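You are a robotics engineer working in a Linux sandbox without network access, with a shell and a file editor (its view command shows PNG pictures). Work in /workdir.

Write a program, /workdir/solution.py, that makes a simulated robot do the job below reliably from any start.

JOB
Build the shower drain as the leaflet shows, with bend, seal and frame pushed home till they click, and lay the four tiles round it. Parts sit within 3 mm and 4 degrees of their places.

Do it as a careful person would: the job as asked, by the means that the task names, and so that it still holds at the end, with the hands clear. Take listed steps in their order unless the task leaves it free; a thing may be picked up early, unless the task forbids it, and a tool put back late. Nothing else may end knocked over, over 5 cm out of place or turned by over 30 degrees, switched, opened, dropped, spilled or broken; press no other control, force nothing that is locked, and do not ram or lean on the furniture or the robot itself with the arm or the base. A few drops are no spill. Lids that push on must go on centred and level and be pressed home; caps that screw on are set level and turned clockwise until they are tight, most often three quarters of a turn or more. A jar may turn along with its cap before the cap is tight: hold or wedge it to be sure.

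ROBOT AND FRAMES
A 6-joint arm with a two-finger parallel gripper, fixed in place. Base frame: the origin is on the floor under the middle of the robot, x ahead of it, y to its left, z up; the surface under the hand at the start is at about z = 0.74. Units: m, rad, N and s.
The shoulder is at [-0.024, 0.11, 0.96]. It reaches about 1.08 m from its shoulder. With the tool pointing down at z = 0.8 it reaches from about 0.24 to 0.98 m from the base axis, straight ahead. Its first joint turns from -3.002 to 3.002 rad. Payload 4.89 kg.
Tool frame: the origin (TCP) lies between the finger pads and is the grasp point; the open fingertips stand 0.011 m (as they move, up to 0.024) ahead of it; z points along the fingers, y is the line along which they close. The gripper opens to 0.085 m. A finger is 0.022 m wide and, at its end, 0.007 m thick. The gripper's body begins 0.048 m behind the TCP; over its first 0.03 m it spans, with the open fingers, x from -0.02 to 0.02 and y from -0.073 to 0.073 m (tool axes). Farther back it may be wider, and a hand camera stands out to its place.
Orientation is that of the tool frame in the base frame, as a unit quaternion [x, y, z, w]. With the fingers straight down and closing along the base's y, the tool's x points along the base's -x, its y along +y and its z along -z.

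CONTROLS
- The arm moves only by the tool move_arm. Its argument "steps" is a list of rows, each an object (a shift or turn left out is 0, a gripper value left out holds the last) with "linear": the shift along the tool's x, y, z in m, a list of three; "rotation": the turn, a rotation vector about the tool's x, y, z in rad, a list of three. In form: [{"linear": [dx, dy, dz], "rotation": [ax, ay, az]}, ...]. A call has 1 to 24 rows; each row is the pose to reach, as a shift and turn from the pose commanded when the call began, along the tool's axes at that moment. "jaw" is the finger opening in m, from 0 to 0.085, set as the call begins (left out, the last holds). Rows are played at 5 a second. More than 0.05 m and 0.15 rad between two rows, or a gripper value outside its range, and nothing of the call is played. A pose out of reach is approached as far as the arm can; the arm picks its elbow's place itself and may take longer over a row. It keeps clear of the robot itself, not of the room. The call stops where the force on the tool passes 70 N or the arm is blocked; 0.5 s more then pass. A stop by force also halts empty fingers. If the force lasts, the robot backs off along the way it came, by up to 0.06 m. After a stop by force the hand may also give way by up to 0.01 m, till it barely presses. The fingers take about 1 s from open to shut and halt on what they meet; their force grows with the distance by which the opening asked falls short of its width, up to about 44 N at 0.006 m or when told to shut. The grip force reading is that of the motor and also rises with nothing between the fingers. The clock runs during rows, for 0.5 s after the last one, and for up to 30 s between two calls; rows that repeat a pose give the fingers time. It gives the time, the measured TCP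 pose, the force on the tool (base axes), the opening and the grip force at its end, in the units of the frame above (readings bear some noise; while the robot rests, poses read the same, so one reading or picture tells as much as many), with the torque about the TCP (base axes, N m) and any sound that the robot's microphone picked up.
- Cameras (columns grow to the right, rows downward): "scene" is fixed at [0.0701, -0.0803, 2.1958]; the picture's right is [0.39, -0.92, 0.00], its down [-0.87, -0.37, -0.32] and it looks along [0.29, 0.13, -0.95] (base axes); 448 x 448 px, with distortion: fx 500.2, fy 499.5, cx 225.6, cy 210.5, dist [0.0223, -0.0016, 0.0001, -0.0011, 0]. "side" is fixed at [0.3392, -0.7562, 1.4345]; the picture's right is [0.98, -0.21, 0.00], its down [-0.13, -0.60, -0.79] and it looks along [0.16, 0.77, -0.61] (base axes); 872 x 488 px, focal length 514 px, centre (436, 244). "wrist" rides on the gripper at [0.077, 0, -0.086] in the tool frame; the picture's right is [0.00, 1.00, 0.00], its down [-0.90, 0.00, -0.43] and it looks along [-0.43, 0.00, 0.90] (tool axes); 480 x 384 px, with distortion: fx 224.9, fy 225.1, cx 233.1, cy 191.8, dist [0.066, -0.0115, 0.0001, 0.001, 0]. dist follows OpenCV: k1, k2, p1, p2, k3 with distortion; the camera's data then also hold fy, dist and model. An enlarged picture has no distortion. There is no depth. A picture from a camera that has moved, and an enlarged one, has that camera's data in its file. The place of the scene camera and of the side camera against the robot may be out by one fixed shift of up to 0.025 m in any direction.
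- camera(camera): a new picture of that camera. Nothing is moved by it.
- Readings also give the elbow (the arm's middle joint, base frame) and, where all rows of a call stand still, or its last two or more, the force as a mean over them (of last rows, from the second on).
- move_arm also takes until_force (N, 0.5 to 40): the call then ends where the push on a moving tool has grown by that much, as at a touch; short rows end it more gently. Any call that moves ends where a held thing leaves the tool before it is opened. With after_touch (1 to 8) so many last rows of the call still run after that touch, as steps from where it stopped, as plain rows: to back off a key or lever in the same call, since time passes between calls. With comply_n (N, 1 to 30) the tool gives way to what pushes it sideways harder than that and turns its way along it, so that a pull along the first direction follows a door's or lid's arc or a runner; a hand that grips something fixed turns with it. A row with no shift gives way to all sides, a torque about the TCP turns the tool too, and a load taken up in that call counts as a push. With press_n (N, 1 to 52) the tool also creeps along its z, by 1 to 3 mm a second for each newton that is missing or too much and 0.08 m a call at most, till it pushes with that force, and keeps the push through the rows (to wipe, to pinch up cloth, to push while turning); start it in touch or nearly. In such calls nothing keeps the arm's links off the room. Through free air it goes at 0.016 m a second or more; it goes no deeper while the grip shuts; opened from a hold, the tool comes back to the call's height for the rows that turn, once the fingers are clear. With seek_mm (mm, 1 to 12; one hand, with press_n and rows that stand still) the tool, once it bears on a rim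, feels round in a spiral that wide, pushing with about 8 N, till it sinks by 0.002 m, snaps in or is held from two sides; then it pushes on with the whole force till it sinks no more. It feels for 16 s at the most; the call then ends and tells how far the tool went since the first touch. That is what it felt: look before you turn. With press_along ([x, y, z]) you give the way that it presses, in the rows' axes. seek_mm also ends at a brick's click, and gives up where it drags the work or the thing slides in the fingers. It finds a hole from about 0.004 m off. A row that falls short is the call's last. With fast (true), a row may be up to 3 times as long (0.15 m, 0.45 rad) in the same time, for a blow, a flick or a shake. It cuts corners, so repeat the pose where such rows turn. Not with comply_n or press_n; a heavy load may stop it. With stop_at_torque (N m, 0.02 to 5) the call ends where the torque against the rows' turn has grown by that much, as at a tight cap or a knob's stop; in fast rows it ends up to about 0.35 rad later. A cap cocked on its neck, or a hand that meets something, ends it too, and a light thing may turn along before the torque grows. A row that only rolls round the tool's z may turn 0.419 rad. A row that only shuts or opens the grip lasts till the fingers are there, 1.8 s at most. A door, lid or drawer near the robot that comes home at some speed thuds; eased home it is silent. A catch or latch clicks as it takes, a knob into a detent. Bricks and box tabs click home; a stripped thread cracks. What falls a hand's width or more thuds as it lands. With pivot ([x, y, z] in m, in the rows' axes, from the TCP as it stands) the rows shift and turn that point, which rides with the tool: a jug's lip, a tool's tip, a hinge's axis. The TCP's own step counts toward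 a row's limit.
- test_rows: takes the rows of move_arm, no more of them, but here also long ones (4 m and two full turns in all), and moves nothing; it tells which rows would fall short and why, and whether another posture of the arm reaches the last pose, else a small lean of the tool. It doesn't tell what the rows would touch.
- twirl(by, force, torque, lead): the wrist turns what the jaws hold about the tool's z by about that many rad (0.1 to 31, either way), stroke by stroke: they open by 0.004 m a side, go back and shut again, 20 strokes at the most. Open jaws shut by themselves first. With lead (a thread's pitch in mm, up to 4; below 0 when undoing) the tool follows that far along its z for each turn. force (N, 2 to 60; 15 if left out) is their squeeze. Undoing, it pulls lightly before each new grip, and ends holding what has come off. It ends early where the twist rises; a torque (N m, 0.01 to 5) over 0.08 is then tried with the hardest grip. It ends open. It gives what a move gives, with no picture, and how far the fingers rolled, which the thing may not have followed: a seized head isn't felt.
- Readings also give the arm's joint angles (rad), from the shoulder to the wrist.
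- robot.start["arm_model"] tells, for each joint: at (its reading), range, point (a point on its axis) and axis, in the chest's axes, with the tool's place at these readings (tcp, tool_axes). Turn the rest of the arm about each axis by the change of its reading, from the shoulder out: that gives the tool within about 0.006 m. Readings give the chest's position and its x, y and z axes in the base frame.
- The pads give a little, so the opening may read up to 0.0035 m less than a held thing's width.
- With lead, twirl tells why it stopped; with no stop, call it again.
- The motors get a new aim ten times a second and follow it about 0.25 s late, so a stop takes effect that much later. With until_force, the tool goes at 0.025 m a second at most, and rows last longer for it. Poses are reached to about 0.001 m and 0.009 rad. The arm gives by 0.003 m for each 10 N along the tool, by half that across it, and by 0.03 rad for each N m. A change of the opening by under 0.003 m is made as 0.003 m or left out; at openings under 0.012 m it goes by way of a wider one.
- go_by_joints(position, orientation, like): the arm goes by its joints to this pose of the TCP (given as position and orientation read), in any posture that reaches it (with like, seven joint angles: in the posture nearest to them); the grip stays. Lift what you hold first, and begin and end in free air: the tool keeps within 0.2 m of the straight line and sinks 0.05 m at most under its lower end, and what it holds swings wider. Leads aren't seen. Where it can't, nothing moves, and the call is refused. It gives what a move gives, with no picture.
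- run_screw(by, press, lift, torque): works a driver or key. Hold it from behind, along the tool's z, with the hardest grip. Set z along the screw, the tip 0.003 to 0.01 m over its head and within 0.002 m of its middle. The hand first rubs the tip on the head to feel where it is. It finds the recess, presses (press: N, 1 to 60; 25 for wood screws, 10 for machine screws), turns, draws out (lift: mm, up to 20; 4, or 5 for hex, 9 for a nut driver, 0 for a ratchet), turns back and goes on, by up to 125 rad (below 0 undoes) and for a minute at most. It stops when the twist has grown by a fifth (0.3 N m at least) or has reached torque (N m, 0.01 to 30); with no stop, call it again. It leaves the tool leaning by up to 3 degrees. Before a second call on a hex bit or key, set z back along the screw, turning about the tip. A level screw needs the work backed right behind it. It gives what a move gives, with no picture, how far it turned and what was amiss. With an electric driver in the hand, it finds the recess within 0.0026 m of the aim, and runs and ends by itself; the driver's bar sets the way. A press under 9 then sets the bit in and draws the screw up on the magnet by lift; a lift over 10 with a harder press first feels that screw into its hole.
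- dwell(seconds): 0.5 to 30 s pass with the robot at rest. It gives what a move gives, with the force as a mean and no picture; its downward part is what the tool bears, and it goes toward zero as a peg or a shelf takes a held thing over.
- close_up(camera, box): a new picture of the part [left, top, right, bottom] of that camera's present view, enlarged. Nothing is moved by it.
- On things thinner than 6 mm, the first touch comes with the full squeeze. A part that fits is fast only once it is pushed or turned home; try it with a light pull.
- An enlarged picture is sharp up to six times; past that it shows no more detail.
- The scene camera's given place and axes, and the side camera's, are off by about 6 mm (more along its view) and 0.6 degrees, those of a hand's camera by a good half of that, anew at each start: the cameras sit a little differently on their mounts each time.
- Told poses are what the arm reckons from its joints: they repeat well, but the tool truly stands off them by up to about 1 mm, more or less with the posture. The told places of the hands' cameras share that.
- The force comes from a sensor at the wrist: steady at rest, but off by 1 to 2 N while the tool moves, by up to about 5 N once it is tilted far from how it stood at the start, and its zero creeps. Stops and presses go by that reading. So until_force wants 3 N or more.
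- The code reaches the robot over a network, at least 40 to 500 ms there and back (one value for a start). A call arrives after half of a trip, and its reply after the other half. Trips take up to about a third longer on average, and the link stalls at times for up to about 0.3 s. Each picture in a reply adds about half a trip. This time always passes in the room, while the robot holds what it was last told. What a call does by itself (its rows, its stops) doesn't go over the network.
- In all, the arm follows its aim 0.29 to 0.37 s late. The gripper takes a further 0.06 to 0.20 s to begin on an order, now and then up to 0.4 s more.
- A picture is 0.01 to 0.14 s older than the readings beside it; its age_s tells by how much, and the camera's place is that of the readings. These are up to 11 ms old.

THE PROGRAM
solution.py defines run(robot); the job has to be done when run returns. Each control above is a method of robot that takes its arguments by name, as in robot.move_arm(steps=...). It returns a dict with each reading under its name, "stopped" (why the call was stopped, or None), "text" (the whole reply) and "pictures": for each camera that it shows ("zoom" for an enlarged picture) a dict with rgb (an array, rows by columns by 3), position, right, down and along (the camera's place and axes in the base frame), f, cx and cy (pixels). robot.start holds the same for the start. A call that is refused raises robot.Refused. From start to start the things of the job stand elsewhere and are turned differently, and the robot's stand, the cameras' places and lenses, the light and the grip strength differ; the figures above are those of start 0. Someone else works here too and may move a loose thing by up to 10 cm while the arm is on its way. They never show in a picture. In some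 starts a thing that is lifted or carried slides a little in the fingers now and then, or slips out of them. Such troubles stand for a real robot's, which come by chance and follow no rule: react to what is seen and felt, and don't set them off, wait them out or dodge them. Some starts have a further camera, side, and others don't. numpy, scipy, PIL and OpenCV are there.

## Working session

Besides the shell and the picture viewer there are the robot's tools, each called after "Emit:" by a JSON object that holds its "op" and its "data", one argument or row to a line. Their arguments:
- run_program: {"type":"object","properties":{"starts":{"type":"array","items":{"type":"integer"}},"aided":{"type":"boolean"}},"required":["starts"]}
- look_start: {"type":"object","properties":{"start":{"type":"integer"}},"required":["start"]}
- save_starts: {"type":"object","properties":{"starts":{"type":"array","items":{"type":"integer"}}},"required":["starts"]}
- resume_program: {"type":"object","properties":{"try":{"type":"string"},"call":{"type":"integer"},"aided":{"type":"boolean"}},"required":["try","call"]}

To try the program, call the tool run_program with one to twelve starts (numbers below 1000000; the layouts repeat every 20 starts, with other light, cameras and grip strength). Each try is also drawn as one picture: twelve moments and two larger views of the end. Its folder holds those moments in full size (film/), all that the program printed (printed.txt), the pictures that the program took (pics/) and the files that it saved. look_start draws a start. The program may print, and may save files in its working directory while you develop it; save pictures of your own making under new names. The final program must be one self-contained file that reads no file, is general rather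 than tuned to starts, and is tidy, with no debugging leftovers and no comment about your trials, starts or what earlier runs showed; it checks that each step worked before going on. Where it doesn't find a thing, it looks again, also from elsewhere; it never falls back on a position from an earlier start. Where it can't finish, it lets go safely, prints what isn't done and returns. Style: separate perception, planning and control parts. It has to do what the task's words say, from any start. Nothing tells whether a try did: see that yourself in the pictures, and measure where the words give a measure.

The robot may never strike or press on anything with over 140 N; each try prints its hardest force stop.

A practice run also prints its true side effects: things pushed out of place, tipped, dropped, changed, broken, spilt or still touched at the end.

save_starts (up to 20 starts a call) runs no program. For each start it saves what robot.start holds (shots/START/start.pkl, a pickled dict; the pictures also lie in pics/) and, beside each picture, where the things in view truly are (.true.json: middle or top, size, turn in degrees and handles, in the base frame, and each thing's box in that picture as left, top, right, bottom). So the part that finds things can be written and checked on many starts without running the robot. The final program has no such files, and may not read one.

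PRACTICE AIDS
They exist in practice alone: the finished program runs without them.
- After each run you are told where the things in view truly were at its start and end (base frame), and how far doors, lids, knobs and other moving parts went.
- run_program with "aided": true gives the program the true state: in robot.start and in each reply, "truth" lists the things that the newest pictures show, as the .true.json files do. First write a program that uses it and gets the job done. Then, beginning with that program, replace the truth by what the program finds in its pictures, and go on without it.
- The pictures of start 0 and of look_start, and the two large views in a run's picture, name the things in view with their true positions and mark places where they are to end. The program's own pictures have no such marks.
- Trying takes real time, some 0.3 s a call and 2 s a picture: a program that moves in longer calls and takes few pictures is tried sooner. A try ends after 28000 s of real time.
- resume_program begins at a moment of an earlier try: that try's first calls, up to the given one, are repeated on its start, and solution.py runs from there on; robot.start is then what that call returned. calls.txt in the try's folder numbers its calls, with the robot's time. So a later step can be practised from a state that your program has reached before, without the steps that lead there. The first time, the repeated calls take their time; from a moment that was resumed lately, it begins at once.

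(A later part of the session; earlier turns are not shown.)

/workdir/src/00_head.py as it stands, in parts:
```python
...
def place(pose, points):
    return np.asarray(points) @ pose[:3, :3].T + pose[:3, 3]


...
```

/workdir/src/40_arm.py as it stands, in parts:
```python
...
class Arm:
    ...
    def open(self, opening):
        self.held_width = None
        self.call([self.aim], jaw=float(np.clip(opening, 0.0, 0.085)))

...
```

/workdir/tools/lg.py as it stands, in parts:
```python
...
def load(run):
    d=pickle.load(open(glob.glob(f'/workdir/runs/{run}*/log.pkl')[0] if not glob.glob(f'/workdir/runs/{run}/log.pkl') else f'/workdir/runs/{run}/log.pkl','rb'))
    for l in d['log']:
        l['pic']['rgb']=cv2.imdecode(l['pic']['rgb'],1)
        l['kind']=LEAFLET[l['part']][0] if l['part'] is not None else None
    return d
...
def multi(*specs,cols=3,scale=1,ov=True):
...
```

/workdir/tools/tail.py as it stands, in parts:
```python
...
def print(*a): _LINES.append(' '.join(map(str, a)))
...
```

```bash
cd /workdir && cat src/20_see.py src/25_find.py
```

```text
# ======================================================================================
# Perception
# ======================================================================================

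class View:
    """A picture with its camera. The mount error is shared by all views of the hand camera."""

    def __init__(self, picture, mount_error, tool=None, opening=0.0):
        self.rgb = np.asarray(picture['rgb'], np.float32)
        self.size = np.array(self.rgb.shape[1::-1])
        self.focal = np.array([picture['f'], picture.get('fy', picture['f'])])
        self.centre = np.array([picture['cx'], picture['cy']]) - 0.5
        self.dist = np.array(picture.get('dist', np.zeros(5)), float)
        axes = np.column_stack([picture['right'], picture['down'], picture['along']])
        self.told = shift(*picture['position']) @ turn(Rotation.from_matrix(axes).as_rotvec())
        self.mount_error = mount_error
        self.tool = tool
        self.brightness = np.median(self.rgb[:self.size[1] * 3 // 5:4, ::4])
        self.blocked = np.zeros(self.rgb.shape[:2], np.uint8)
        if tool is not None:
            self.block_fingers(opening)

    @property
    def pose(self):
        return self.told @ shift(*self.mount_error[:3]) @ turn(self.mount_error[3:])

    @property
    def eye(self):
        return self.pose[:3, 3]

    def block_fingers(self, opening):
        margin = 0.001 if self.mount_error.any() else 0.005
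        for box in finger_boxes(opening) + [[-margin], [margin]]:
            pixels = self.project(place(self.tool, corners_of(box[None])))
            cv2.fillConvexPoly(self.blocked, cv2.convexHull(pixels.round().astype(np.int32)), 1)

    def project(self, points):
        pose = self.pose
        local = (points - pose[:3, 3]) @ pose[:3, :3]
        x, y = np.moveaxis(local[..., :2] / np.maximum(local[..., 2:], 0.01), -1, 0)
        k1, k2, p1, p2, k3 = self.dist
        square = np.minimum(x * x + y * y, 3)
        gain = 1 + square * (k1 + square * (k2 + square * k3))
        bent = np.stack([x * gain + 2 * p1 * x * y + p2 * (square + 2 * x * x),
                         y * gain + 2 * p2 * x * y + p1 * (square + 2 * y * y)], -1)
        return self.centre + self.focal * bent

    def shows(self, pixels):
        within = ((pixels > 3) & (pixels < self.size - 4)).all(-1)
        index = np.clip(pixels, 0, self.size - 1).astype(int)
        return within & (self.blocked[index[..., 1], index[..., 0]] == 0)

    def sample(self, pixels):
        pixels = np.clip(pixels, -1, self.size).astype(np.float32)
        return cv2.remap(self.rgb, pixels, None, cv2.INTER_LINEAR, borderMode=cv2.BORDER_REPLICATE)

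    def scale_at(self, point):
        """Pixels per metre."""
        return self.focal[0] / norm(point - self.eye)

    def from_above(self, xs, ys, height):
        """The picture laid on a level plane (indexed by x, then y), and where it is valid."""
        pixels = self.project(np.stack(np.meshgrid(xs, ys, [height], indexing='ij'), -1)[:, :, 0])
        return self.sample(pixels), self.shows(pixels)

    def sees(self, points, screens):
        """Which points lie in the picture and behind none of the screens (each a shape and its pose)."""
        seen = self.shows(self.project(points))
        for shape, pose in screens:
            seen &= ~shape.hides(place(inv(pose), points), place(inv(pose), self.eye))
        return seen

    def colours(self, shape, pose, screens=()):
        """The colours of a thing's skin, as far as it is in sight."""
        skin = place(pose, shape.skin)
        pixels = self.project(skin[self.sees(skin, [(shape, pose), *screens])])
        return self.sample(pixels[None])[0] if len(pixels) else np.zeros((0, 3))


def blueness(colours):
    return np.log((colours[..., 2] + 4) / (colours[..., 0] + 4))


class EdgeMatch:
    """A shape's edge points in one view, each with the picture's edges found across it."""

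    FAR = 30.0

    def __init__(self, view, shape, pose, reach, screens=()):
        self.view = view
        points, tangents, weights = shape.edges_seen_from(place(inv(pose), view.eye))
        seen = view.sees(place(pose, points), screens)
        self.in_sight = seen.mean() if len(seen) else 0.0
        self.points, self.weights = points[seen], weights[seen]
        self.pixels = view.project(place(pose, self.points))
        self.ways = unit(view.project(place(pose, self.points + 1e-4 * tangents[seen])) - self.pixels)
        self.normals = self.ways[:, ::-1] * [-1, 1]
        self.scale = view.scale_at(pose[:3, 3])
        self.reach = max(2.5, reach * self.scale)
        self.found = self.scan(shape.drawn) if seen.any() else np.zeros((0, 1))

    def scan(self, drawn):
        """The offsets in pixels of the strongest steps (or dark lines) along each normal."""
        offsets = np.arange(-self.reach - 3, self.reach + 3.1, 0.5)
        spots = self.pixels[:, None] + offsets[:, None] * self.normals[:, None]
        profile = sum(self.view.sample(spots + k * self.ways[:, None]) for k in (-1.5, -0.5, 0.5, 1.5)) / 4
        if drawn:
            strength = 4 * ndimage.gaussian_filter1d(profile.mean(2), 2, axis=1, order=2, truncate=6)
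        else:
            strength = 2 * norm(ndimage.gaussian_filter1d(profile, 1.5, axis=1, order=1), axis=2) / np.sqrt(3)
        contrast = strength / (ndimage.gaussian_filter1d(profile.mean(2), 4, axis=1) + 25)
        before, here, after = strength[:, :-2], strength[:, 1:-1], strength[:, 2:]
        peak = (here > before) & (here >= after) & (np.abs(offsets[1:-1]) <= self.reach)
        merit = contrast[:, 1:-1] * peak
        peak &= (merit > (0.012 if drawn else 0.022)) & (merit > 0.2 * merit.max(1, keepdims=True))
        exact = offsets[1:-1] + 0.25 * (before - after) / np.minimum(before - 2 * here + after, -1e-6)
        best = np.argsort(-merit, axis=1)[:, :4]
        return np.take_along_axis(np.where(peak, exact, 1e3), best, axis=1)

    def misses(self, pose):
        """How far, in pixels, each edge point lies from the nearest edge in the picture."""
        moved = ((self.view.project(place(pose, self.points)) - self.pixels) * self.normals).sum(1)
        gaps = moved[:, None] - self.found
        return np.clip(gaps[np.arange(len(gaps)), np.abs(gaps).argmin(1)], -self.FAR, self.FAR)

    def agrees(self, pose):
        return np.abs(self.misses(pose)) < max(0.9, 0.0005 * self.scale)


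def support_of(matches, pose):
    """The share of the edges in sight that the pictures bear out."""
    total = sum(match.weights.sum() for match in matches)
    return sum(match.weights @ match.agrees(pose) for match in matches) / max(total, 1e-9)


@dataclass
class Sighting:
    pose: np.ndarray
    support: float
    in_sight: float  # the share of the edges that lie in the picture and clear of the fingers


def solve(matches, pose_of, spread, values):
    """The values, held to zero by their spread, whose pose lays the most edges on the pictures'."""
    gains = 0.5 * np.sqrt(np.concatenate([match.weights for match in matches]))

    def residuals(scaled, softness):
        pose = pose_of(scaled * spread)
        gaps = np.concatenate([match.misses(pose) for match in matches])
        return np.concatenate([gains * gaps / np.hypot(gaps, softness), scaled])
    for share in (0.7, 0.3):
        values = least_squares(residuals, values / spread, args=[share * matches[0].reach], max_nfev=12).x * spread
    return values


LYING = np.array([0.01, 0.01, 0.0002, 1e-4, 1e-4, 0.1])
HELD_FAST = np.array([0.001, 0.0006, 0.0001, 0.015, 0.002, 0.015])
SLID = np.array([0.004, 0.0006, 0.004, 0.03, 0.1, 0.02])
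LOOSE = np.array([0.005, 0.005, 0.005, 0.1, 0.1, 0.1])


def fit(views, shape, pose, spread=LYING, reach=0.004, screens=(), axes=np.eye(3)):
    """Moves a pose till the shape's edges lie on those in the pictures.

    The spread tells how far it may be off, as shifts along and turns about the axes.
    """
    middle = place(pose, shape.points.mean(0))

    def moved(change):
        return shift(*axes @ change[:3]) @ turned_about(middle, axes @ change[3:]) @ pose

    change = np.zeros(6)
    for span in (reach, reach / 2, 0.0008):
        matches = [EdgeMatch(view, shape, moved(change), span, screens) for view in views]
        if sum(len(match.points) for match in matches) < 12:
            return Sighting(pose, 0.0, 0.0)
        change = solve(matches, moved, spread, change)
    return Sighting(moved(change), support_of(matches, moved(change)), np.mean([match.in_sight for match in matches]))


def calibrate(views, shape, pose):
    """Finds the hand camera's mount error (set in place) and the pose of a level, marked thing."""
    mount_error = views[0].mount_error
    spread = np.array([0.02, 0.02, 0.02, 0.05, 0.005, 0.005, 0.005, 0.01, 0.01, 0.01])

    def adopt(values):
        mount_error[:] = values[4:]
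        return shift(*values[:3]) @ pose @ spin(values[3])

    values = np.r_[np.zeros(4), mount_error]
    for span in (0.014, 0.005, 0.002, 0.001):
        matches = [EdgeMatch(view, shape, adopt(values), span) for view in views]
        values = solve(matches, adopt, spread, values)
    found = adopt(values)
    return Sighting(found, min(support_of([match], found) for match in matches), 1.0)


class EdgeMap:
    """How strongly a picture, laid on a level plane, shows an edge of each direction."""

    DIRECTIONS = 12
    CELL = 48

    def __init__(self, view, middle, radius, height, step):
        self.view, self.height, self.step = view, height, step
        self.xs, self.ys = (np.arange(m - radius, m + radius, step) for m in middle[:2])
        fine = int(np.clip(np.ceil(step * view.scale_at(np.r_[middle[:2], height]) - 0.2), 1, 4))
        within = (np.arange(fine) - (fine - 1) / 2) * step / fine
        picture, valid = view.from_above((self.xs[:, None] + within).ravel(),
                                         (self.ys[:, None] + within).ravel(), height)
        picture = np.log(cv2.resize(picture, (len(self.ys), len(self.xs)), interpolation=cv2.INTER_AREA) + 20)
        self.valid = ndimage.binary_erosion(valid[::fine, ::fine])
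        dx, dy = (cv2.Sobel(picture, cv2.CV_32F, *order) / 8 for order in ((0, 1), (1, 0)))
        angles = np.arange(self.DIRECTIONS) * np.pi / self.DIRECTIONS
        across = np.array([norm(dy * np.float32(np.cos(a)) - dx * np.float32(np.sin(a)), axis=2) for a in angles])
        excess = np.maximum(across - 1.5 * np.roll(across, self.DIRECTIONS // 2, axis=0) - 0.015, 0)
        strength = np.where(self.valid, 255 * excess / (excess + 0.06), 40).astype(np.uint8)
        self.strength = strength // 2 + ndimage.maximum_filter(strength, (1, 3, 3)) // 2

    def rate(self, shape, pose, shifts):
        """The scores of a shape in a pose, after each of the shifts."""
        eye = self.view.eye
        points, tangents, weights = shape.edges_seen_from(place(inv(pose), eye))
        rays = place(pose, [points, points + 1e-4 * tangents])[:, None] + shifts[:, None] - eye
        at, ahead = eye[:2] + rays[..., :2] * (self.height - eye[2]) / rays[..., 2:]
        dx, dy = np.moveaxis(ahead - at, -1, 0)
        layers = np.round(np.arctan2(dy, dx) * self.DIRECTIONS / np.pi).astype(int) % self.DIRECTIONS
        cells = np.clip(np.round((at - [self.xs[0], self.ys[0]]) / self.step), 0, np.subtract(self.valid.shape, 1))
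        i, j = np.moveaxis(cells.astype(int), -1, 0)
        return self.strength[layers, i, j] @ weights / (255 * weights.sum())

    def search(self, shape, rest, period, count):
        """The best scores and poses of a shape that lies as in the pose rest, shifted and spun anyhow."""
        points, tangents, weights = shape.edges_seen_from(place(inv(rest), rest[:3, 3] + [0.02, 0.01, 3]))
        thin = np.searchsorted(np.cumsum(weights), (np.arange(120) + 0.5) / 120 * weights.sum())
        rest = shift(*-place(rest, points).mean(0)[:2]) @ rest
        points, tangents = place(rest, points[thin]), tangents[thin] @ rest[:3, :3].T
        rise = points[:, 2:] - self.height
        extent = norm(points[:, :2], axis=1).max()
        yaws = np.linspace(0, period, max(1, round(period * extent / (2.2 * self.step))), endpoint=False)
        pad = int((extent + 3 * np.abs(rise).max()) / self.step) + 2
        padded = np.pad(self.strength, ((0, 0), (pad, pad + self.CELL), (pad, pad + self.CELL)))
        windows = np.lib.stride_tricks.sliding_window_view(padded, (self.CELL, self.CELL), axis=(1, 2))
        outlines = [place(spin(yaw), points)[:, :2] for yaw in yaws]
        angles = np.arctan2(tangents[:, 1], tangents[:, 0]) + yaws[:, None]
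        layers = np.round(angles * self.DIRECTIONS / np.pi).astype(int) % self.DIRECTIONS
        score, best_yaw = np.zeros((2, len(self.xs) + self.CELL, len(self.ys) + self.CELL))
        eye = self.view.eye
        for i in range(0, len(self.xs), self.CELL):
            for j in range(0, len(self.ys), self.CELL):
                cell = np.s_[i:i + self.CELL, j:j + self.CELL]
                if not self.valid[cell].any():
                    continue
                slant = ([self.xs[cell[0]].mean(), self.ys[cell[1]].mean()] - eye[:2]) / (eye[2] - self.height)
                sums = []
                for outline, layer in zip(outlines, layers):
                    at = np.round((outline + rise * np.clip(slant, -2, 2)) / self.step).astype(int) + pad
                    sums.append(windows[layer, at[:, 0] + i, at[:, 1] + j].sum(0, dtype=np.uint16))
                score[cell], best_yaw[cell] = np.max(sums, 0), yaws[np.argmax(sums, 0)]
        score = score[:len(self.xs), :len(self.ys)] * self.valid / (255 * len(points))
        peaks = np.argwhere((score == ndimage.maximum_filter(score, int(0.03 / self.step))) & (score > 0.2))
        peaks = sorted(map(tuple, peaks), key=lambda at: -score[at])[:count]
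        return [(score[i, j], shift(self.xs[i], self.ys[j]) @ spin(best_yaw[i, j]) @ rest) for i, j in peaks]


def looks_like(view, kind, pose, board_tint, screens=()):
    """Whether a good share of the spots where a part's skin would be have its colour."""
    colours = view.colours(kind.shape, pose, screens)
    if len(colours) < 4:
        return False
    low, high = kind.back_tint if kind.back_tint and place(inv(pose), view.eye)[2] < 0 else kind.tint
    dazzled = np.percentile(colours.max(1), 25) > 245 and low < 0 < high
    return (kind.shade[0] < np.median(colours) / view.brightness < kind.shade[1]
            and (dazzled or low < np.percentile(blueness(colours), 75) - board_tint < high))


def propose(views, kind, rests, middle, radius, board_tint, count):
    """Rough poses, in the last view, of a part that lies round a point in one of the rests; likeliest first."""
    step = np.clip(radius / 80, 0.001, 0.0025)
    maps, scored = {}, []
    for rest in rests:
        height = round(place(rest, kind.shape.points)[:, 2].mean(), 2)
        if height not in maps:
            maps[height] = EdgeMap(views[-1], middle, radius + kind.radius, height, step)
        period = kind.period if abs(rest[2, 2]) > 0.999 else 2 * np.pi
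        scored += maps[height].search(kind.shape, rest, period, count)
    scored.sort(key=lambda entry: -entry[0])
    return list(islice((pose for _, pose in scored
                        if any(looks_like(view, kind, pose, board_tint) for view in views)), 150))


def triangulate(views, kind, guesses, middle, radius, count):
    """The best few guesses from the last view, each moved along its line of sight to suit all views."""
    maps = [EdgeMap(view, middle, radius + kind.radius + 0.03, middle[2], 0.0018) for view in views]
    rated = []
    for guess in guesses:
        shifts = np.arange(-0.021, 0.022, 0.003)[:, None] * unit(views[-1].eye - place(guess, kind.middle))
        scores = sum(edge_map.rate(kind.shape, guess, shifts) for edge_map in maps)
        rated.append((scores.max(), shift(*shifts[scores.argmax()]) @ guess))
    distinct = []
    for _, pose in sorted(rated, key=lambda entry: -entry[0]):
        if all(norm(place(pose - other, kind.shape.points), axis=1).max() > 0.008 for other in distinct[:count]):
            distinct.append(pose)
    return distinct[:count]


def polish(views, shape, found, screens):
    """Fits again from poses round a sighting, for as long as that betters it."""
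    for _ in range(4):
        if found.support > 0.85:
            break
        middle = place(found.pose, shape.points.mean(0))
        nudges = [turned_about(middle, axis) for axis in ring(120, 0, count=6)]
        best = max((fit(views, shape, shift(z=rise) @ nudge @ found.pose, LOOSE, 0.003, screens)
                    for nudge, rise in product(nudges, (-0.003, 0.003))), key=lambda other: other.support)
        if best.support < found.support + 0.03:
            break
        found = best
    return found


def survey(views, kind, level, board_tint, count):
    """The clearest sightings, in overviews, of parts of a kind that stand upright on the bench."""
    rests = [kind.resting(level + height) for height in kind.stands_on]
    sightings = []
    for view in views:
        for guess in propose([view], kind, rests, view.eye, 0.42, board_tint, count + 3):
            found = fit([view], kind.shape, guess, LYING, 0.005)
            if found.support > 0.72 and found.in_sight > 0.6 and looks_like(view, kind, found.pose, board_tint):
                sightings.append(found)
    distinct = []
    for found in sorted(sightings, key=lambda found: -found.support * min(1.0, found.in_sight + 0.15)):
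        if all(apart(found.pose, other.pose) > 0.045 for other in distinct):
            distinct.append(found)
    return distinct[:count]


def colour_of_tile(views, pose, board_tint):
    """The kind of a tile, by the bluest that it looks in the nearest views; glare pales it in the others."""
    nearest = sorted(views, key=lambda view: apart(view.pose, pose))[:3]
    tints = blueness(np.vstack([view.colours(TILE.shape, pose) for view in nearest])) - board_tint
    return BLUE_TILE if len(tints) and np.percentile(tints, 85) > 0.05 else WHITE_TILE


def find_in_hand(view, kind, hold, screens):
    """The sighting of a held part; it counts as having slid, above all inward, only if that fits clearly better."""
    tool = view.tool
    fast = fit([view], kind.shape, tool @ inv(hold), HELD_FAST, 0.002, screens, tool[:3, :3])
    best = fast
    for pitch, aside, down in product((0, 0.14, -0.14), (0, 0.005, -0.005), (0, 0.004, 0.008, 0.012, 0.016)):
        if best.support > 0.85:
            break
        guess = tool @ shift(aside, 0, down) @ turned_about(0.015 * Z, pitch * Y) @ inv(hold)
        found = fit([view], kind.shape, guess, SLID, 0.003, screens, tool[:3, :3])
        inward = (place(fast.pose, kind.middle) - place(found.pose, kind.middle)) @ tool[:3, 2]
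        if found.support > max(best.support, fast.support + 0.12 + 40 * max(inward, 0)):
            best = found
    return best


def detect_board(view):
    """The floor piece's pose but for quarter turns, or None."""
    level = BENCH_LEVEL + BOARD_HEIGHT
    outline = Shape(6)
    outline.rectangle(-120, 120, -120, 120, 0)
    outline.circles((45, 0))
    for _, guess in EdgeMap(view, view.eye, 0.5, level, 0.003).search(outline, shift(z=level), QUARTER, 3):
        rough = fit([view], outline, guess, LYING * [1, 1, 50, 1, 1, 1], 0.008)
        found = fit([view], BOARD, rough.pose, LYING * [1, 1, 50, 100, 100, 1], 0.005)
        if found.in_sight > 0.5 and found.support > 0.85 and rough.support > 0.6:
            return shift(*found.pose[:3, 3]) @ spin(heading(found.pose))
    return None


def turn_to_outlet(views, board, board_tint):
    """The floor piece's pose, turned by quarters so that its x runs along the outlet."""
    def evidence(pose):
        total = 0.0
        for view in views:
            pipe = pose @ OUTLET_PLACE
            match = EdgeMatch(view, OUTLET, pipe, 0.001, [(BOARD, pose)])
            colours = view.colours(OUTLET, pipe)
            if place(inv(pose), view.eye)[0] > 0.12 and len(match.points) > 20 and len(colours):
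                total = max(total, support_of([match], pipe) - abs(np.median(blueness(colours)) - board_tint))
        return total
    best = max((board @ spin(k * QUARTER) for k in range(4)), key=evidence)
    return best if evidence(best) > 0.4 else None


def bare_bench(views, xs, ys, level, board_tint):
    """For each point of a grid, how far it is from anything that does not look like bare wood."""
    votes = np.zeros((len(xs), len(ys)))
    for view in views:
        picture, valid = view.from_above(xs, ys, level)
        tint = blueness(picture) - board_tint
        near = np.hypot(xs[:, None] - view.eye[0], ys - view.eye[1]) < 0.4
        wood = (tint < -0.3) & (tint > -1.0) & (picture.mean(2) > 0.5 * view.brightness)
        votes += (valid & near) * np.where(wood, 1, -1)
    step = xs[1] - xs[0]
    spot = np.ones((int(0.018 / step),) * 2, bool)
    return ndimage.distance_transform_edt(ndimage.binary_closing(votes > 0, spot)) * step


class Eye:
    """The hand camera."""

    def __init__(self, robot, arm):
        self.robot, self.arm = robot, arm
        self.mount_error = np.zeros(6)
        self.lens = self.look()
        self.mount = inv(arm.pose) @ self.lens.told

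    def view(self, reply, name):
        self.arm.listen(reply)
        return View(reply['pictures'][name], self.mount_error, self.arm.pose, self.arm.opening)

    def look(self):
        return self.view(self.robot.camera(camera='wrist'), 'wrist')

    def zoom(self, points, margin):
        """An enlarged view that holds the points and a margin round them."""
        self.lens.told = self.arm.pose @ self.mount
        pixels = self.lens.project(points)
        full, extra = self.lens.size, margin * self.lens.scale_at(points.mean(0))
        low, high = np.clip([pixels.min(0) - extra, pixels.max(0) + extra], 0, full)
        size = full * np.clip(((high - low) / full).max(), 0.2, 0.95)
        corner = np.clip((low + high - size) / 2, 0, full - size)
        box = [int(round(value)) for value in (*corner, *(corner + size))]
        return self.view(self.robot.close_up(camera='wrist', box=box), 'zoom')

    def standing_at(self, point, yaw, pitch):
        """The tool pose that brings the camera to a point."""
        return pointing_down(point, yaw, pitch) @ shift(*-self.mount[:3, 3])
```

```bash
cd /workdir && cat tools/lg.py tools/dev.py tools/ed.py; grep -h "measure white tile" runs/022_start15/log.txt | cut -c1-260; grep -h measure_board runs/022_start15/log.txt
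```

```text
exec(open('/workdir/tools/dev.py').read())
def load(run):
    d=pickle.load(open(glob.glob(f'/workdir/runs/{run}*/log.pkl')[0] if not glob.glob(f'/workdir/runs/{run}/log.pkl') else f'/workdir/runs/{run}/log.pkl','rb'))
    for l in d['log']:
        l['pic']['rgb']=cv2.imdecode(l['pic']['rgb'],1)
        l['kind']=LEAFLET[l['part']][0] if l['part'] is not None else None
    return d
def vw(d,i):
    l=d['log'][i]; return View(l['pic'],d['err'],l['tool'],l['opening'])
def show(d,idx,cols=3,scale=1,ov=True):
    I=[]
    for i in idx:
        l=d['log'][i]; v=vw(d,i)
        im=overlay(v,l['kind'].shape,l['result']) if ov and l.get('result') is not None else (255*(v.rgb/255)**0.7).astype(np.uint8)
        im=np.ascontiguousarray(cv2.resize(im,(480,384)))
        cv2.putText(im,f"{i} {l['who']}",(4,16),0,0.55,(255,255,0),1,cv2.LINE_AA); I.append(im)
    sheet(I,cols=min(cols,len(I)),scale=scale)
if __name__=='__main__' and len(sys.argv)>2 and sys.argv[0].endswith('lg.py'):
    a=sys.argv[2:]; ov='raw' not in a
    idx=[int(x) for x in a if x.isdigit()]
    show(load(sys.argv[1]),idx,cols=3 if len(idx)<10 else 4,scale=1 if len(idx)<10 else 0.75,ov=ov)
def bench_at(d,i):
    l=d['log'][i]; b=Bench(d['board'],d['tint'])
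    for p,pose,dn in zip(b.parts,l['poses'],l['done']): p.pose=pose; p.done=dn; p.lost=pose is None
    b.views=[vw(d,k) for k,m in enumerate(d['log']) if m['who']=='overview' and m['poses'] is not None][:7]
    return b,Planner(b,Linkage(d['start'])),(b.parts[l['part']] if l['part'] is not None else None)
def multi(*specs,cols=3,scale=1,ov=True):
    I=[]
    for run,*idx in specs:
        d=load(run)
        for i in idx:
            l=d['log'][i]; v=vw(d,i)
            im=overlay(v,l['kind'].shape,l['result']) if ov and l.get('result') is not None else (255*(v.rgb/255)**0.7).astype(np.uint8)
            im=np.ascontiguousarray(im); cv2.putText(im,f"{run[4:]} {i} {l['who']}",(4,16),0,0.55,(255,255,0),1,cv2.LINE_AA); I.append(im)
    sheet(I,cols=min(cols,len(I)),scale=scale)
import glob,pickle,json,time,sys
exec(''.join(open(f).read() for f in sorted(glob.glob('/workdir/src/[0-8]*.py'))))
np.set_printoptions(precision=4,suppress=True,linewidth=170)
MOUNT=shift(0.077,0,-0.086); MOUNT[:3,:3]=np.array([[0,1,0],[-0.903,0,-0.429],[-0.429,0,0.903]]).T
def mkview(pic,err,opening=0.085):
    return View(pic,err,View(pic,err).told@inv(MOUNT),opening)
def overlay(v,sh,pose,k=1):
    im=(255*(v.rgb/255)**0.7).astype(np.uint8); im[v.blocked>0]//=2
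    im=cv2.resize(im,None,fx=k,fy=k,interpolation=cv2.INTER_CUBIC)
    m=EdgeMatch(v,sh,pose,0.0008)
    if len(m.points):
      for p,ok in zip(m.pixels,m.agrees(pose)): cv2.circle(im,tuple(int(x) for x in np.round(((p+0.5)*k-0.5)*16)),16,(0,255,0) if ok else (255,0,0),-1,cv2.LINE_AA,4)
    return im
def sheet(I,f='tmp/a.png',cols=4,scale=1):
    I=list(I)
    while len(I)%cols: I.append(I[0]*0)
    im=np.vstack([np.hstack(I[k:k+cols]) for k in range(0,len(I),cols)])
    cv2.imwrite(f,cv2.resize(im,None,fx=scale,fy=scale,interpolation=cv2.INTER_AREA)[...,::-1])
def sub(f,a,b):
    f='/workdir/'+f
    s=open(f).read(); assert s.count(a)==1,(f,a,s.count(a)); open(f,'w').write(s.replace(a,b))
 603.9 #303 p68 measure white tile 0.80 OFF [0.4 1.1 7.1] tw-0.1 t5.5 [0.82, 0.82, 0.81] [([0.728, 0.173, 0.745], 23.0, 0), ([0.705, -0.102, 0.827], 0.0, 0)]
 632.7 #314 p70 measure white tile 0.60 OFF [1.2 1.1 4.9] tw0.3 t1.2 [0.6, 0.6, 0.6] [([0.728, 0.173, 0.745], 23.0, 0), ([0.706, -0.12, 0.827], 10.0, 0)]
 657.0 #325 p72 measure white tile 0.62 OFF [0.9 1.2 4.2] tw0.2 t1.8 [0.62, 0.62, 0.62] [([0.728, 0.173, 0.745], 23.0, 0), ([0.707, -0.121, 0.827], 9.0, 0)]
 682.7 #336 p74 measure white tile 0.60 OFF [1.4 1.1 4.5] tw0.2 t1.7 [0.6, 0.6, 0.6] [([0.728, 0.173, 0.745], 23.0, 0), ([0.706, -0.123, 0.827], 7.0, 0)]
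 710.6 #347 p76 measure white tile 0.60 OFF [1.7 1.2 4.6] tw0.3 t2.4 [0.61, 0.61, 0.6] [([0.728, 0.173, 0.745], 23.0, 0), ([0.708, -0.123, 0.827], 6.0, 0)]
 739.9 #358 p78 measure white tile 0.58 OFF [1.4 1.4 3.6] tw-0.2 t2.6 [0.84, 0.82, 0.81] [([0.728, 0.173, 0.745], 23.0, 0), ([0.706, -0.127, 0.827], 0.0, 0)]
 779.1 #370 p80 measure white tile NONE [0.54, 0.54, 0.54] [([0.728, 0.173, 0.745], 23.0, 0), ([0.706, -0.123, 0.827], -1.0, 0)]
 802.0 #380 p85 measure white tile 0.93 OFF [  2.3 -22.4  -0.3] tw-0.8 t0.0 [0.93, 0.93, 0.49] [([0.728, 0.173, 0.745], 23.0, 0), ([0.706, -0.123, 0.827], -1.0, 0)]
 823.3 #392 p87 measure white tile 0.77 OFF [-0.1 -0.2 -0.3] tw0.1 t0.0 [0.85, 0.85, 0.85] [([0.728, 0.173, 0.745], 23.0, 0), ([0.703, -0.101, 0.827], 0.0, 0)]
 871.6 #416 p91 measure white tile 0.90 OFF [-3.5 -0.2 -0.2] tw-0.3 t0.0 [0.9, 0.9, 0.76] [([0.76, 0.055, 0.827], 0.0, 0), ([0.703, -0.101, 0.827], 0.0, 0)]
 892.5 #428 p93 measure white tile 0.94 OFF [-0.2 -0.4  0.2] tw0.2 t0.0 [0.94, 0.94, 0.94] [([0.757, 0.055, 0.827], 0.0, 0), ([0.703, -0.101, 0.827], 0.0, 0)]
 923.8 #448 p103 measure white tile 0.97 OFF [-0.  -0.1 -0.1] tw0.1 t0.0 [0.97, 0.97, 0.97] [([0.757, 0.055, 0.827], 0.0, 0), ([0.703, -0.101, 0.827], 0.0, 0)]
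 928.7 #452 p105 measure white tile 0.89 OFF [-0.2 -0.4 -0.1] tw0.1 t0.0 [0.9, 0.9, 0.89] [([0.757, 0.055, 0.827], 0.0, 0), ([0.703, -0.101, 0.827], 0.0, 0)]
  48.1 #28 p13 measure_board  True (729.4 -22.8 822.7 h-90.0 t0.0) [ 0.1  2.6 -6.1  6.4  5.   3.6]
```

```bash
cd /workdir && python3 - <<'E'
exec(open('tools/lg.py').read().replace("__name__=='__main__'","False"))
multi(('022_start15',67,68,69,70),('022_start14',66,67,84,85),('022_start6',92,93,74,75),cols=4,scale=0.9)
E
```

```text
(no output)
```

View /workdir/tmp/a.png

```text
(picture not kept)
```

```bash
cd /workdir && cat src/10_shapes.py
```

```text
def ring(radius, height, axis=Z, count=36):
    """Points in metres on a circle that is given in mm."""
    angle = np.linspace(0, 2 * np.pi, count, endpoint=False)[:, None]
    first = np.roll(axis, 1)
    spokes = np.cos(angle) * first + np.sin(angle) * np.cross(axis, first)
    return (radius * spokes + height * axis) / 1000


class Shape:
    """A rigid thing as the edges that it shows and the solids that hide them, given in mm.

    Edges within its outline count by crease_weight. Those of a drawn shape are dark lines.
    """

    def __init__(self, spacing, crease_weight=0.3, drawn=False):
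        self.spacing, self.crease_weight, self.drawn = spacing, crease_weight, drawn
        self.points = np.zeros((0, 3))
        self.tangents = np.zeros((0, 3))
        self.skin = np.zeros((0, 3))  # where its colour is read
        self.hull = np.zeros((0, 3))  # points all over its surface
        self.solids = []  # functions that tell which points lie inside
        self.flanks = []  # round walls, whose outline depends on the viewpoint

    def along(self, start, end):
        start, end = np.array(start, float), np.array(end, float)
        count = max(2, round(norm(end - start) / self.spacing))
        return (start + (np.arange(count)[:, None] + 0.5) / count * (end - start)) / 1000

    def add_edge(self, points, tangents):
        self.points = np.vstack([self.points, points])
        self.tangents = np.vstack([self.tangents, unit(np.broadcast_to(tangents, points.shape))])

    def line(self, start, end):
        self.add_edge(self.along(start, end), np.subtract(end, start))

    def rectangle(self, x0, x1, y0, y1, z):
        corners = [(x0, y0, z), (x1, y0, z), (x1, y1, z), (x0, y1, z)]
        for k in range(4):
            self.line(corners[k - 1], corners[k])

    def circles(self, *rims, axis=Z):
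        for radius, height in rims:
            points = ring(radius, height, axis, round(2 * np.pi * radius / self.spacing))
            self.add_edge(points, np.cross(axis, points))

    def box(self, xs, ys, zs, bore=0.0):
        low, high = np.sort([xs, ys, zs]).T / 1000

        def inside(points):
            return ((points > low) & (points < high)).all(-1) & (norm(points[..., :2], axis=-1) >= bore / 1000)
        self.solids.append(inside)
        ticks = [np.linspace(a, b, 2 + int((b - a) / 0.007)) for a, b in zip(low, high)]
        grid = np.stack(np.meshgrid(*ticks), -1).reshape(-1, 3)
        outer = ((grid == low) | (grid == high)).any(1) & (norm(grid[:, :2], axis=1) >= bore / 1000)
        self.hull = np.vstack([self.hull, grid[outer]])

    def lathe(self, *profile, axis=Z):
        """A turned solid; its profile of (radius, height) runs upward on the outside."""
        profile = np.array(profile, float)
        origin = np.array([0, profile[:, 1].min() - 1])
        corners = np.round((profile - origin) * 10).astype(np.int32)
        section = cv2.fillPoly(np.zeros(corners.max(0)[::-1] + 10, np.uint8), [corners], 1)
        section = cv2.erode(section, np.ones((3, 3))).T > 0

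        def inside(points):
            height = points @ axis
            radius = np.sqrt(np.maximum((points * points).sum(-1) - height * height, 0))
            return section[np.minimum(10000 * radius, len(section) - 1).astype(int),
                           np.clip(10000 * height - 10 * origin[1], 0, section.shape[1] - 1).astype(int)]
        self.solids.append(inside)
        for start, end in zip(profile, np.roll(profile, -1, axis=0)):
            for radius, height in np.linspace(start, end, 1 + int(norm(end - start) / 8), endpoint=False):
                self.hull = np.vstack([self.hull, ring(radius, height, axis, 4 * (2 + int(radius / 5)))])
            if start[0] == end[0] and end[1] > start[1] + 5:
                self.flanks.append((start[0] / 1000, self.along(start[1] * axis, end[1] * axis), axis))

    def hose(self, radius, spine):
        balls = spine[::4] / 1000
        self.flanks.append((radius / 1000, spine / 1000, unit(np.gradient(spine, axis=0))))
        self.solids.append(lambda points: (norm(points[..., None, :] - balls, axis=-1) < 0.00099 * radius).any(-1))
        self.hull = np.vstack([self.hull] + [centre + ring(radius, 0, axis, 16) for centre in balls for axis in (X, Y, Z)])

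    def contains(self, points):
        return np.any([np.zeros(points.shape[:-1], bool)] + [inside(points) for inside in self.solids], axis=0)

    def meets(self, points, ways):
        """Which of the rays from the points (own axes) run into the thing."""
        return self.contains(points + 0.0006 * np.arange(1, 46)[:, None, None] ** 1.35 * unit(ways)).any(0)

    def hides(self, points, eye):
        return self.meets(points, eye - points)

    def edges_seen_from(self, eye):
        """The points, tangents and weights of all edges and outlines in sight of an eye (own axes)."""
        points, tangents = [self.points], [self.tangents]
        for radius, spine, axis in self.flanks:
            across = np.cross(axis, np.cross(eye - spine, axis))
            cosine = radius / np.maximum(norm(across, axis=1, keepdims=True), radius)
            sideways = cosine[:, 0] < 0.7
            for side in (-1, 1):
                aside = side * np.sqrt(1 - cosine ** 2) * np.cross(axis, unit(across))
                points.append((spine + radius * (cosine * unit(across) + aside))[sideways])
                tangents.append(np.broadcast_to(axis, spine.shape)[sideways])
        points, tangents = np.vstack(points), np.vstack(tangents)
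        seen = ~self.hides(points, eye)
        points, tangents = points[seen], tangents[seen]
        return points, tangents, np.where(self.meets(points, points - eye), self.crease_weight, 1.0)


def board_shape():
    """The floor piece: origin in the middle of its top, x along the outlet; edges are its tile marks."""
    shape = Shape(5, 1.0, drawn=True)
    for k in range(4):
        shape.line(*place(spin(k * QUARTER), [(104.3, -101, 0), (104.3, 101, 0)]))
        shape.line(*place(spin(k * QUARTER), [(52.1, -47, 0), (52.1, 47, 0)]))
    shape.box((-120, 120), (-120, 120), (-12, 0), bore=44)
    shape.box((-120, 120), (-140, 140), (-82, -74))
    for side in (-1, 1):
        shape.box((-118, 118), (side * 85, side * 115), (-74, -12))
    shape.lathe((0, -70), (37, -70), (45, -12), (45, 0), (42, 0), (40.4, -2), (40.4, -12), (33.2, -12),
                (33.2, -66), (0, -66))
    shape.flanks.clear()
    shape.skin = ring(88, 0)
    return shape


def outlet_shape():
    """The outlet pipe, along x."""
    shape = Shape(2)
    shape.lathe((16, 122), (20, 122), (20, 158), (19, 160), (16, 160), axis=X)
    shape.circles((19, 160), axis=X)
    shape.skin = shape.along((135, 0, 20.1), (155, 0, 20.1))
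    return shape


def bend_shape():
    """Origin where the pipe axes meet; the socket along -x goes on the outlet, the other is along y."""
    shape = Shape(2)
    for axis in (-X, Y):
        shape.lathe((0, 20), (20, 20), (20, 27), (25, 29.5), (25, 60), (20.5, 60), (20.5, 29), (0, 29), axis=axis)
        shape.circles((25, 29.5), (25, 60), (20.5, 60), axis=axis)
        shape.skin = np.vstack([shape.skin, ring(25.3, 45, axis)])
    arc = np.linspace(0, QUARTER, 29)[:, None]
    shape.hose(20, 18 * ((np.sin(arc) - 1) * X + (1 - np.cos(arc)) * Y))
    return shape


def seal_shape():
    shape = Shape(3, 0.1)
    profile = [(32.6, 0), (38.4, 0), (39.9, 1.5), (39.9, 12), (34, 12), (32.5, 10.5)]
    shape.lathe(*profile)
    shape.circles(*profile)
    shape.skin = np.vstack([ring(36.5, 12), ring(35.5, 0)])
    return shape


def frame_shape():
    shape = Shape(3, 0.6)
    shape.lathe((28.2, 0.8), (30, 0), (32, 2), (32, 30), (42.8, 30), (42.8, 32.3), (29.4, 32.3), (27.9, 30.8))
    shape.box((-50, 50), (-50, 50), (30, 32.2), bore=40)
    for side in (-1, 1):
        shape.box((side * 47.5, side * 50), (-50, 50), (30, 40))
        shape.box((-50, 50), (side * 47.5, side * 50), (30, 40))
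    shape.rectangle(-49.9, 49.9, -49.9, 49.9, 40)
    shape.rectangle(-50, 50, -50, 50, 30)
    shape.circles((42.8, 32.3), (27.9, 30.8), (28.2, 0.8), (32, 2), (32.1, 29.9))
    shape.skin = np.vstack([ring(36, 32.3), ring(29.5, 0), ring(32.1, 18)])
    return shape


def cup_shape():
    shape = Shape(2)
    shape.lathe((0, 0), (22.5, 0), (25, 2.5), (25, 41.7), (27.4, 42), (27.4, 45), (22, 45), (22, 4), (5, 4),
                (5, 65), (0, 65))
    shape.circles((27.4, 45), (27.4, 42), (22, 45), (25, 2.5), (22.5, 0))
    shape.skin = np.vstack([ring(24.7, 45), ring(25.2, 20), ring(15, 0)])
    return shape


def dip_tube_shape():
    shape = Shape(2)
    shape.lathe((14.5, 0), (16.4, 0), (17, 0.6), (17, 35), (27.3, 35), (27.3, 42), (18.4, 42), (14.5, 38))
    shape.circles((27.3, 42), (27.3, 35), (14.4, 38), (17, 0.6), (14.5, 0.3))
    shape.skin = np.vstack([ring(22, 42), ring(17.1, 14), ring(23, 35)])
    return shape


def sieve_shape():
    shape = Shape(2)
    shape.lathe((7, 0), (27, 0), (27, 3), (9.3, 3), (9.3, 12), (5.7, 12), (5.7, 1.5))
    shape.circles((27, 3), (27, 0), (9.3, 12), (5.7, 12), (5.7, 1.5))
    shape.skin = np.vstack([ring(18, 3), ring(18, 0)])
    return shape


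def grate_shape():
    """The two finger windows lie side by side along x."""
    shape = Shape(4, 0.6)
    shape.box((-6, 6), (-16, 16), (0, 5))
    shape.rectangle(-46.8, 46.8, -46.8, 46.8, 5)
    for side in (-1, 1):
        shape.box((-47, 47), (side * 16, side * 47), (0, 5))
        shape.box((side * 26, side * 47), (-16, 16), (0, 5))
        shape.rectangle(side * 6, side * 26, -16, 16, 5)
        shape.rectangle(side * 34, side * 38, -16, 16, 5)
        for x in range(-36, 37, 9):
            shape.line((x - 2, side * 23, 5), (x - 2, side * 39, 5))
            shape.line((x + 2, side * 23, 5), (x + 2, side * 39, 5))
    shape.skin = shape.along((-40, 19, 5), (40, 19, 5))
    return shape


def tile_shape(inset=0.0):
    """The long side lies along x; the colour of the face ends by inset short of the sides."""
    shape = Shape(3)
    shape.box((-76.3, 76.3), (-24.8, 24.8), (0, 10 - 4 * inset))
    shape.box((inset - 76.3, 76.3 - inset), (inset - 24.8, 24.8 - inset), (5, 10))
    shape.rectangle(-76.3, 76.3, -24.8, 24.8, 0)
    shape.rectangle(inset - 76.3, 76.3 - inset, inset - 24.8, 24.8 - inset, 10)
    shape.spacing = 2  # the short ends need more points, as they alone tell the place along x
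    for end in (inset - 76.3, 76.3 - inset):
        shape.line((end, -23, 10), (end, 23, 10))
    shape.skin = np.vstack([shape.along((-68, 0, height), (68, 0, height)) for height in (0, 10)])
    return shape


def fingertip_lead(opening):
    """How far the fingertips stand ahead of the TCP; the finger links swing on an arc."""
    return np.sqrt(0.0572 ** 2 - (opening / 2 - 0.006) ** 2) - 0.033


def finger_boxes(opening):
    """Both fingers with their links as boxes (low corner, high corner) in the tool's axes."""
    half, tip = opening / 2, fingertip_lead(opening)
    one_side = np.array([[[-0.011, half, tip - 0.008], [0.011, half + 0.0075, tip]],
                         [[-0.011, half, tip - 0.036], [0.011, half + 0.013, tip - 0.008]],
                         [[-0.015, half, tip - 0.056], [0.015, half + 0.034, tip - 0.036]],
                         [[-0.020, half, -0.06], [0.020, min(half + 0.055, 0.075), tip - 0.056]],
                         [[-0.020, 0.0, -0.06], [0.020, half, -0.047]]])
    return np.vstack([one_side, np.sort(one_side * [1, -1, 1], axis=1)])


def hand_boxes(opening):
    """The whole hand: fingers, knuckles, body, plug and camera."""
    return np.vstack([finger_boxes(opening), [[[-0.022, -0.075, -0.105], [0.022, 0.075, -0.06]],
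                                              [[-0.042, -0.05, -0.33], [0.042, 0.05, -0.095]],
                                              [[-0.057, -0.02, -0.13], [-0.03, 0.02, -0.084]],
                                              [[0.04, -0.02, -0.13], [0.1, 0.02, -0.078]]]])


def corners_of(boxes):
    return np.vstack([boxes[:, ends, [0, 1, 2]] for ends in product((0, 1), repeat=3)])


def lowest_of(boxes, tool):
    """The height of the lowest corner of boxes that ride with the tool."""
    return tool[2, 3] + (boxes * tool[2, :3]).min(1).sum(1).min()
```

```bash
cd /workdir && ls runs | tr '\n' ' ' && cat > tmp/mk_tile.py <<'E'
exec(open('tools/lg.py').read().replace("__name__=='__main__'","False"))
cases=[]
for f in sorted(glob.glob('runs/0*/log.pkl')):
    run=f.split('/')[1]
    if int(run[:3])<13: continue
    try: d=pickle.load(open(f,'rb'))
    except Exception as e: continue
    L=d['log']; i=0
    while i<len(L)-1:
        l=L[i]
        if l['who']=='measure' and L[i+1]['who']=='measure' and l['part'] is not None and l['poses'] is not None:
            if l['part']>=7 and l['poses'][l['part']] is not None and L[i+1]['truth']:
                prior=l['poses'][l['part']]
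                if L[i-1]['who']=='seek' and L[i-1].get('result') is not None: prior=L[i-1]['result']
                if np.abs(place(inv(d['board']),prior[:3,3])[:2]).max()<0.12:
                    cases.append(dict(run=run,i=i,prior=prior,log=[l,L[i+1]],**{k:d[k] for k in ('err','board','tint','start')}))
            i+=2
        else: i+=1
pickle.dump(cases,open('tmp/tilecases.pkl','wb')); print(len(cases))
E
python3 tmp/mk_tile.py; python3 - <<'E'
import pickle
c=pickle.load(open('/workdir/tmp/tilecases.pkl','rb'))
for t in c[-1]['log'][1]['truth']: print({k:t[k] for k in t if k!='box'})
print(c[-1]['board'])
E
```

```text
002_start0 003_start3 004_start0 005_start0 006_start0 007_start0 008_start0 009_start1 009_start12 009_start16 009_start17 009_start3 009_start4 009_start7 009_start8 010_start0 011_start1 011_start2 011_start3 011_start4 011_start5 011_start6 011_start7 011_start8 012_start0 013_start2 013_start5 013_start7 014_start7 015_start0 015_start1 015_start10 015_start3 015_start4 015_start6 015_start8 015_start9 016_start11 016_start12 016_start13 016_start14 016_start15 016_start16 017_start13 018_start17 018_start18 018_start19 019_start19 020_start17 020_start18 020_start19 021_start17 022_start11 022_start12 022_start13 022_start14 022_start15 022_start16 022_start17 022_start6 280
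{'name': 'trap cup', 'centre': [0.73, -0.023, 0.793], 'size': [0.055, 0.055, 0.065], 'yaw': 67.0, 'tilt': 0, 'foot_top_z': [0.76, 0.825]}
{'name': 'dip tube', 'centre': [0.73, -0.023, 0.792], 'size': [0.055, 0.055, 0.042], 'yaw': -97.0, 'tilt': 0, 'foot_top_z': [0.771, 0.813]}
{'name': 'hair sieve', 'centre': [0.73, -0.023, 0.819], 'size': [0.054, 0.054, 0.012], 'yaw': -152.0, 'tilt': 0, 'foot_top_z': [0.813, 0.825]}
{'name': 'drain grate', 'centre': [0.731, -0.024, 0.83], 'size': [0.094, 0.094, 0.005], 'yaw': -93.0, 'tilt': 0, 'foot_top_z': [0.827, 0.832]}
{'name': 'blue floor tile', 'centre': [0.809, -0.05, 0.827], 'size': [0.153, 0.05, 0.01], 'yaw': -91.0, 'tilt': 0, 'foot_top_z': [0.822, 0.832]}
{'name': 'white floor tile', 'centre': [0.704, -0.102, 0.827], 'size': [0.153, 0.05, 0.01], 'yaw': 180.0, 'tilt': 0, 'foot_top_z': [0.822, 0.832]}
{'name': 'blue floor tile', 'centre': [0.65, 0.003, 0.827], 'size': [0.153, 0.05, 0.01], 'yaw': 90.0, 'tilt': 0, 'foot_top_z': [0.822, 0.832]}
{'name': 'white floor tile', 'centre': [0.756, 0.056, 0.827], 'size': [0.153, 0.05, 0.01], 'yaw': 0.0, 'tilt': 0, 'foot_top_z': [0.822, 0.832]}
{'name': 'waste bend', 'centre': [0.747, -0.199, 0.776], 'size': [0.05, 0.085, 0.085], 'yaw': -172.0, 'tilt': 90, 'foot_top_z': [0.75, 0.801]}
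{'name': 'lip seal', 'centre': [0.73, -0.023, 0.816], 'size': [0.08, 0.08, 0.012], 'yaw': -130.0, 'tilt': 0, 'foot_top_z': [0.81, 0.822]}
{'name': 'drain frame', 'centre': [0.73, -0.023, 0.812], 'size': [0.105, 0.105, 0.04], 'yaw': 177.0, 'tilt': 0, 'foot_top_z': [0.792, 0.832]}
{'name': 'shower drain leaflet', 'centre': [0.988, -0.056, 0.873], 'size': [0.42, 0.193, 0.265], 'yaw': -97.0, 'tilt': 0, 'foot_top_z': [0.74, 1.005]}
[[ 0.00209738  0.9999978   0.          0.72963122]
 [-0.9999978   0.00209738  0.         -0.02383202]
 [ 0.          0.          1.          0.8227443 ]
 [ 0.          0.          0.          1.        ]]
```

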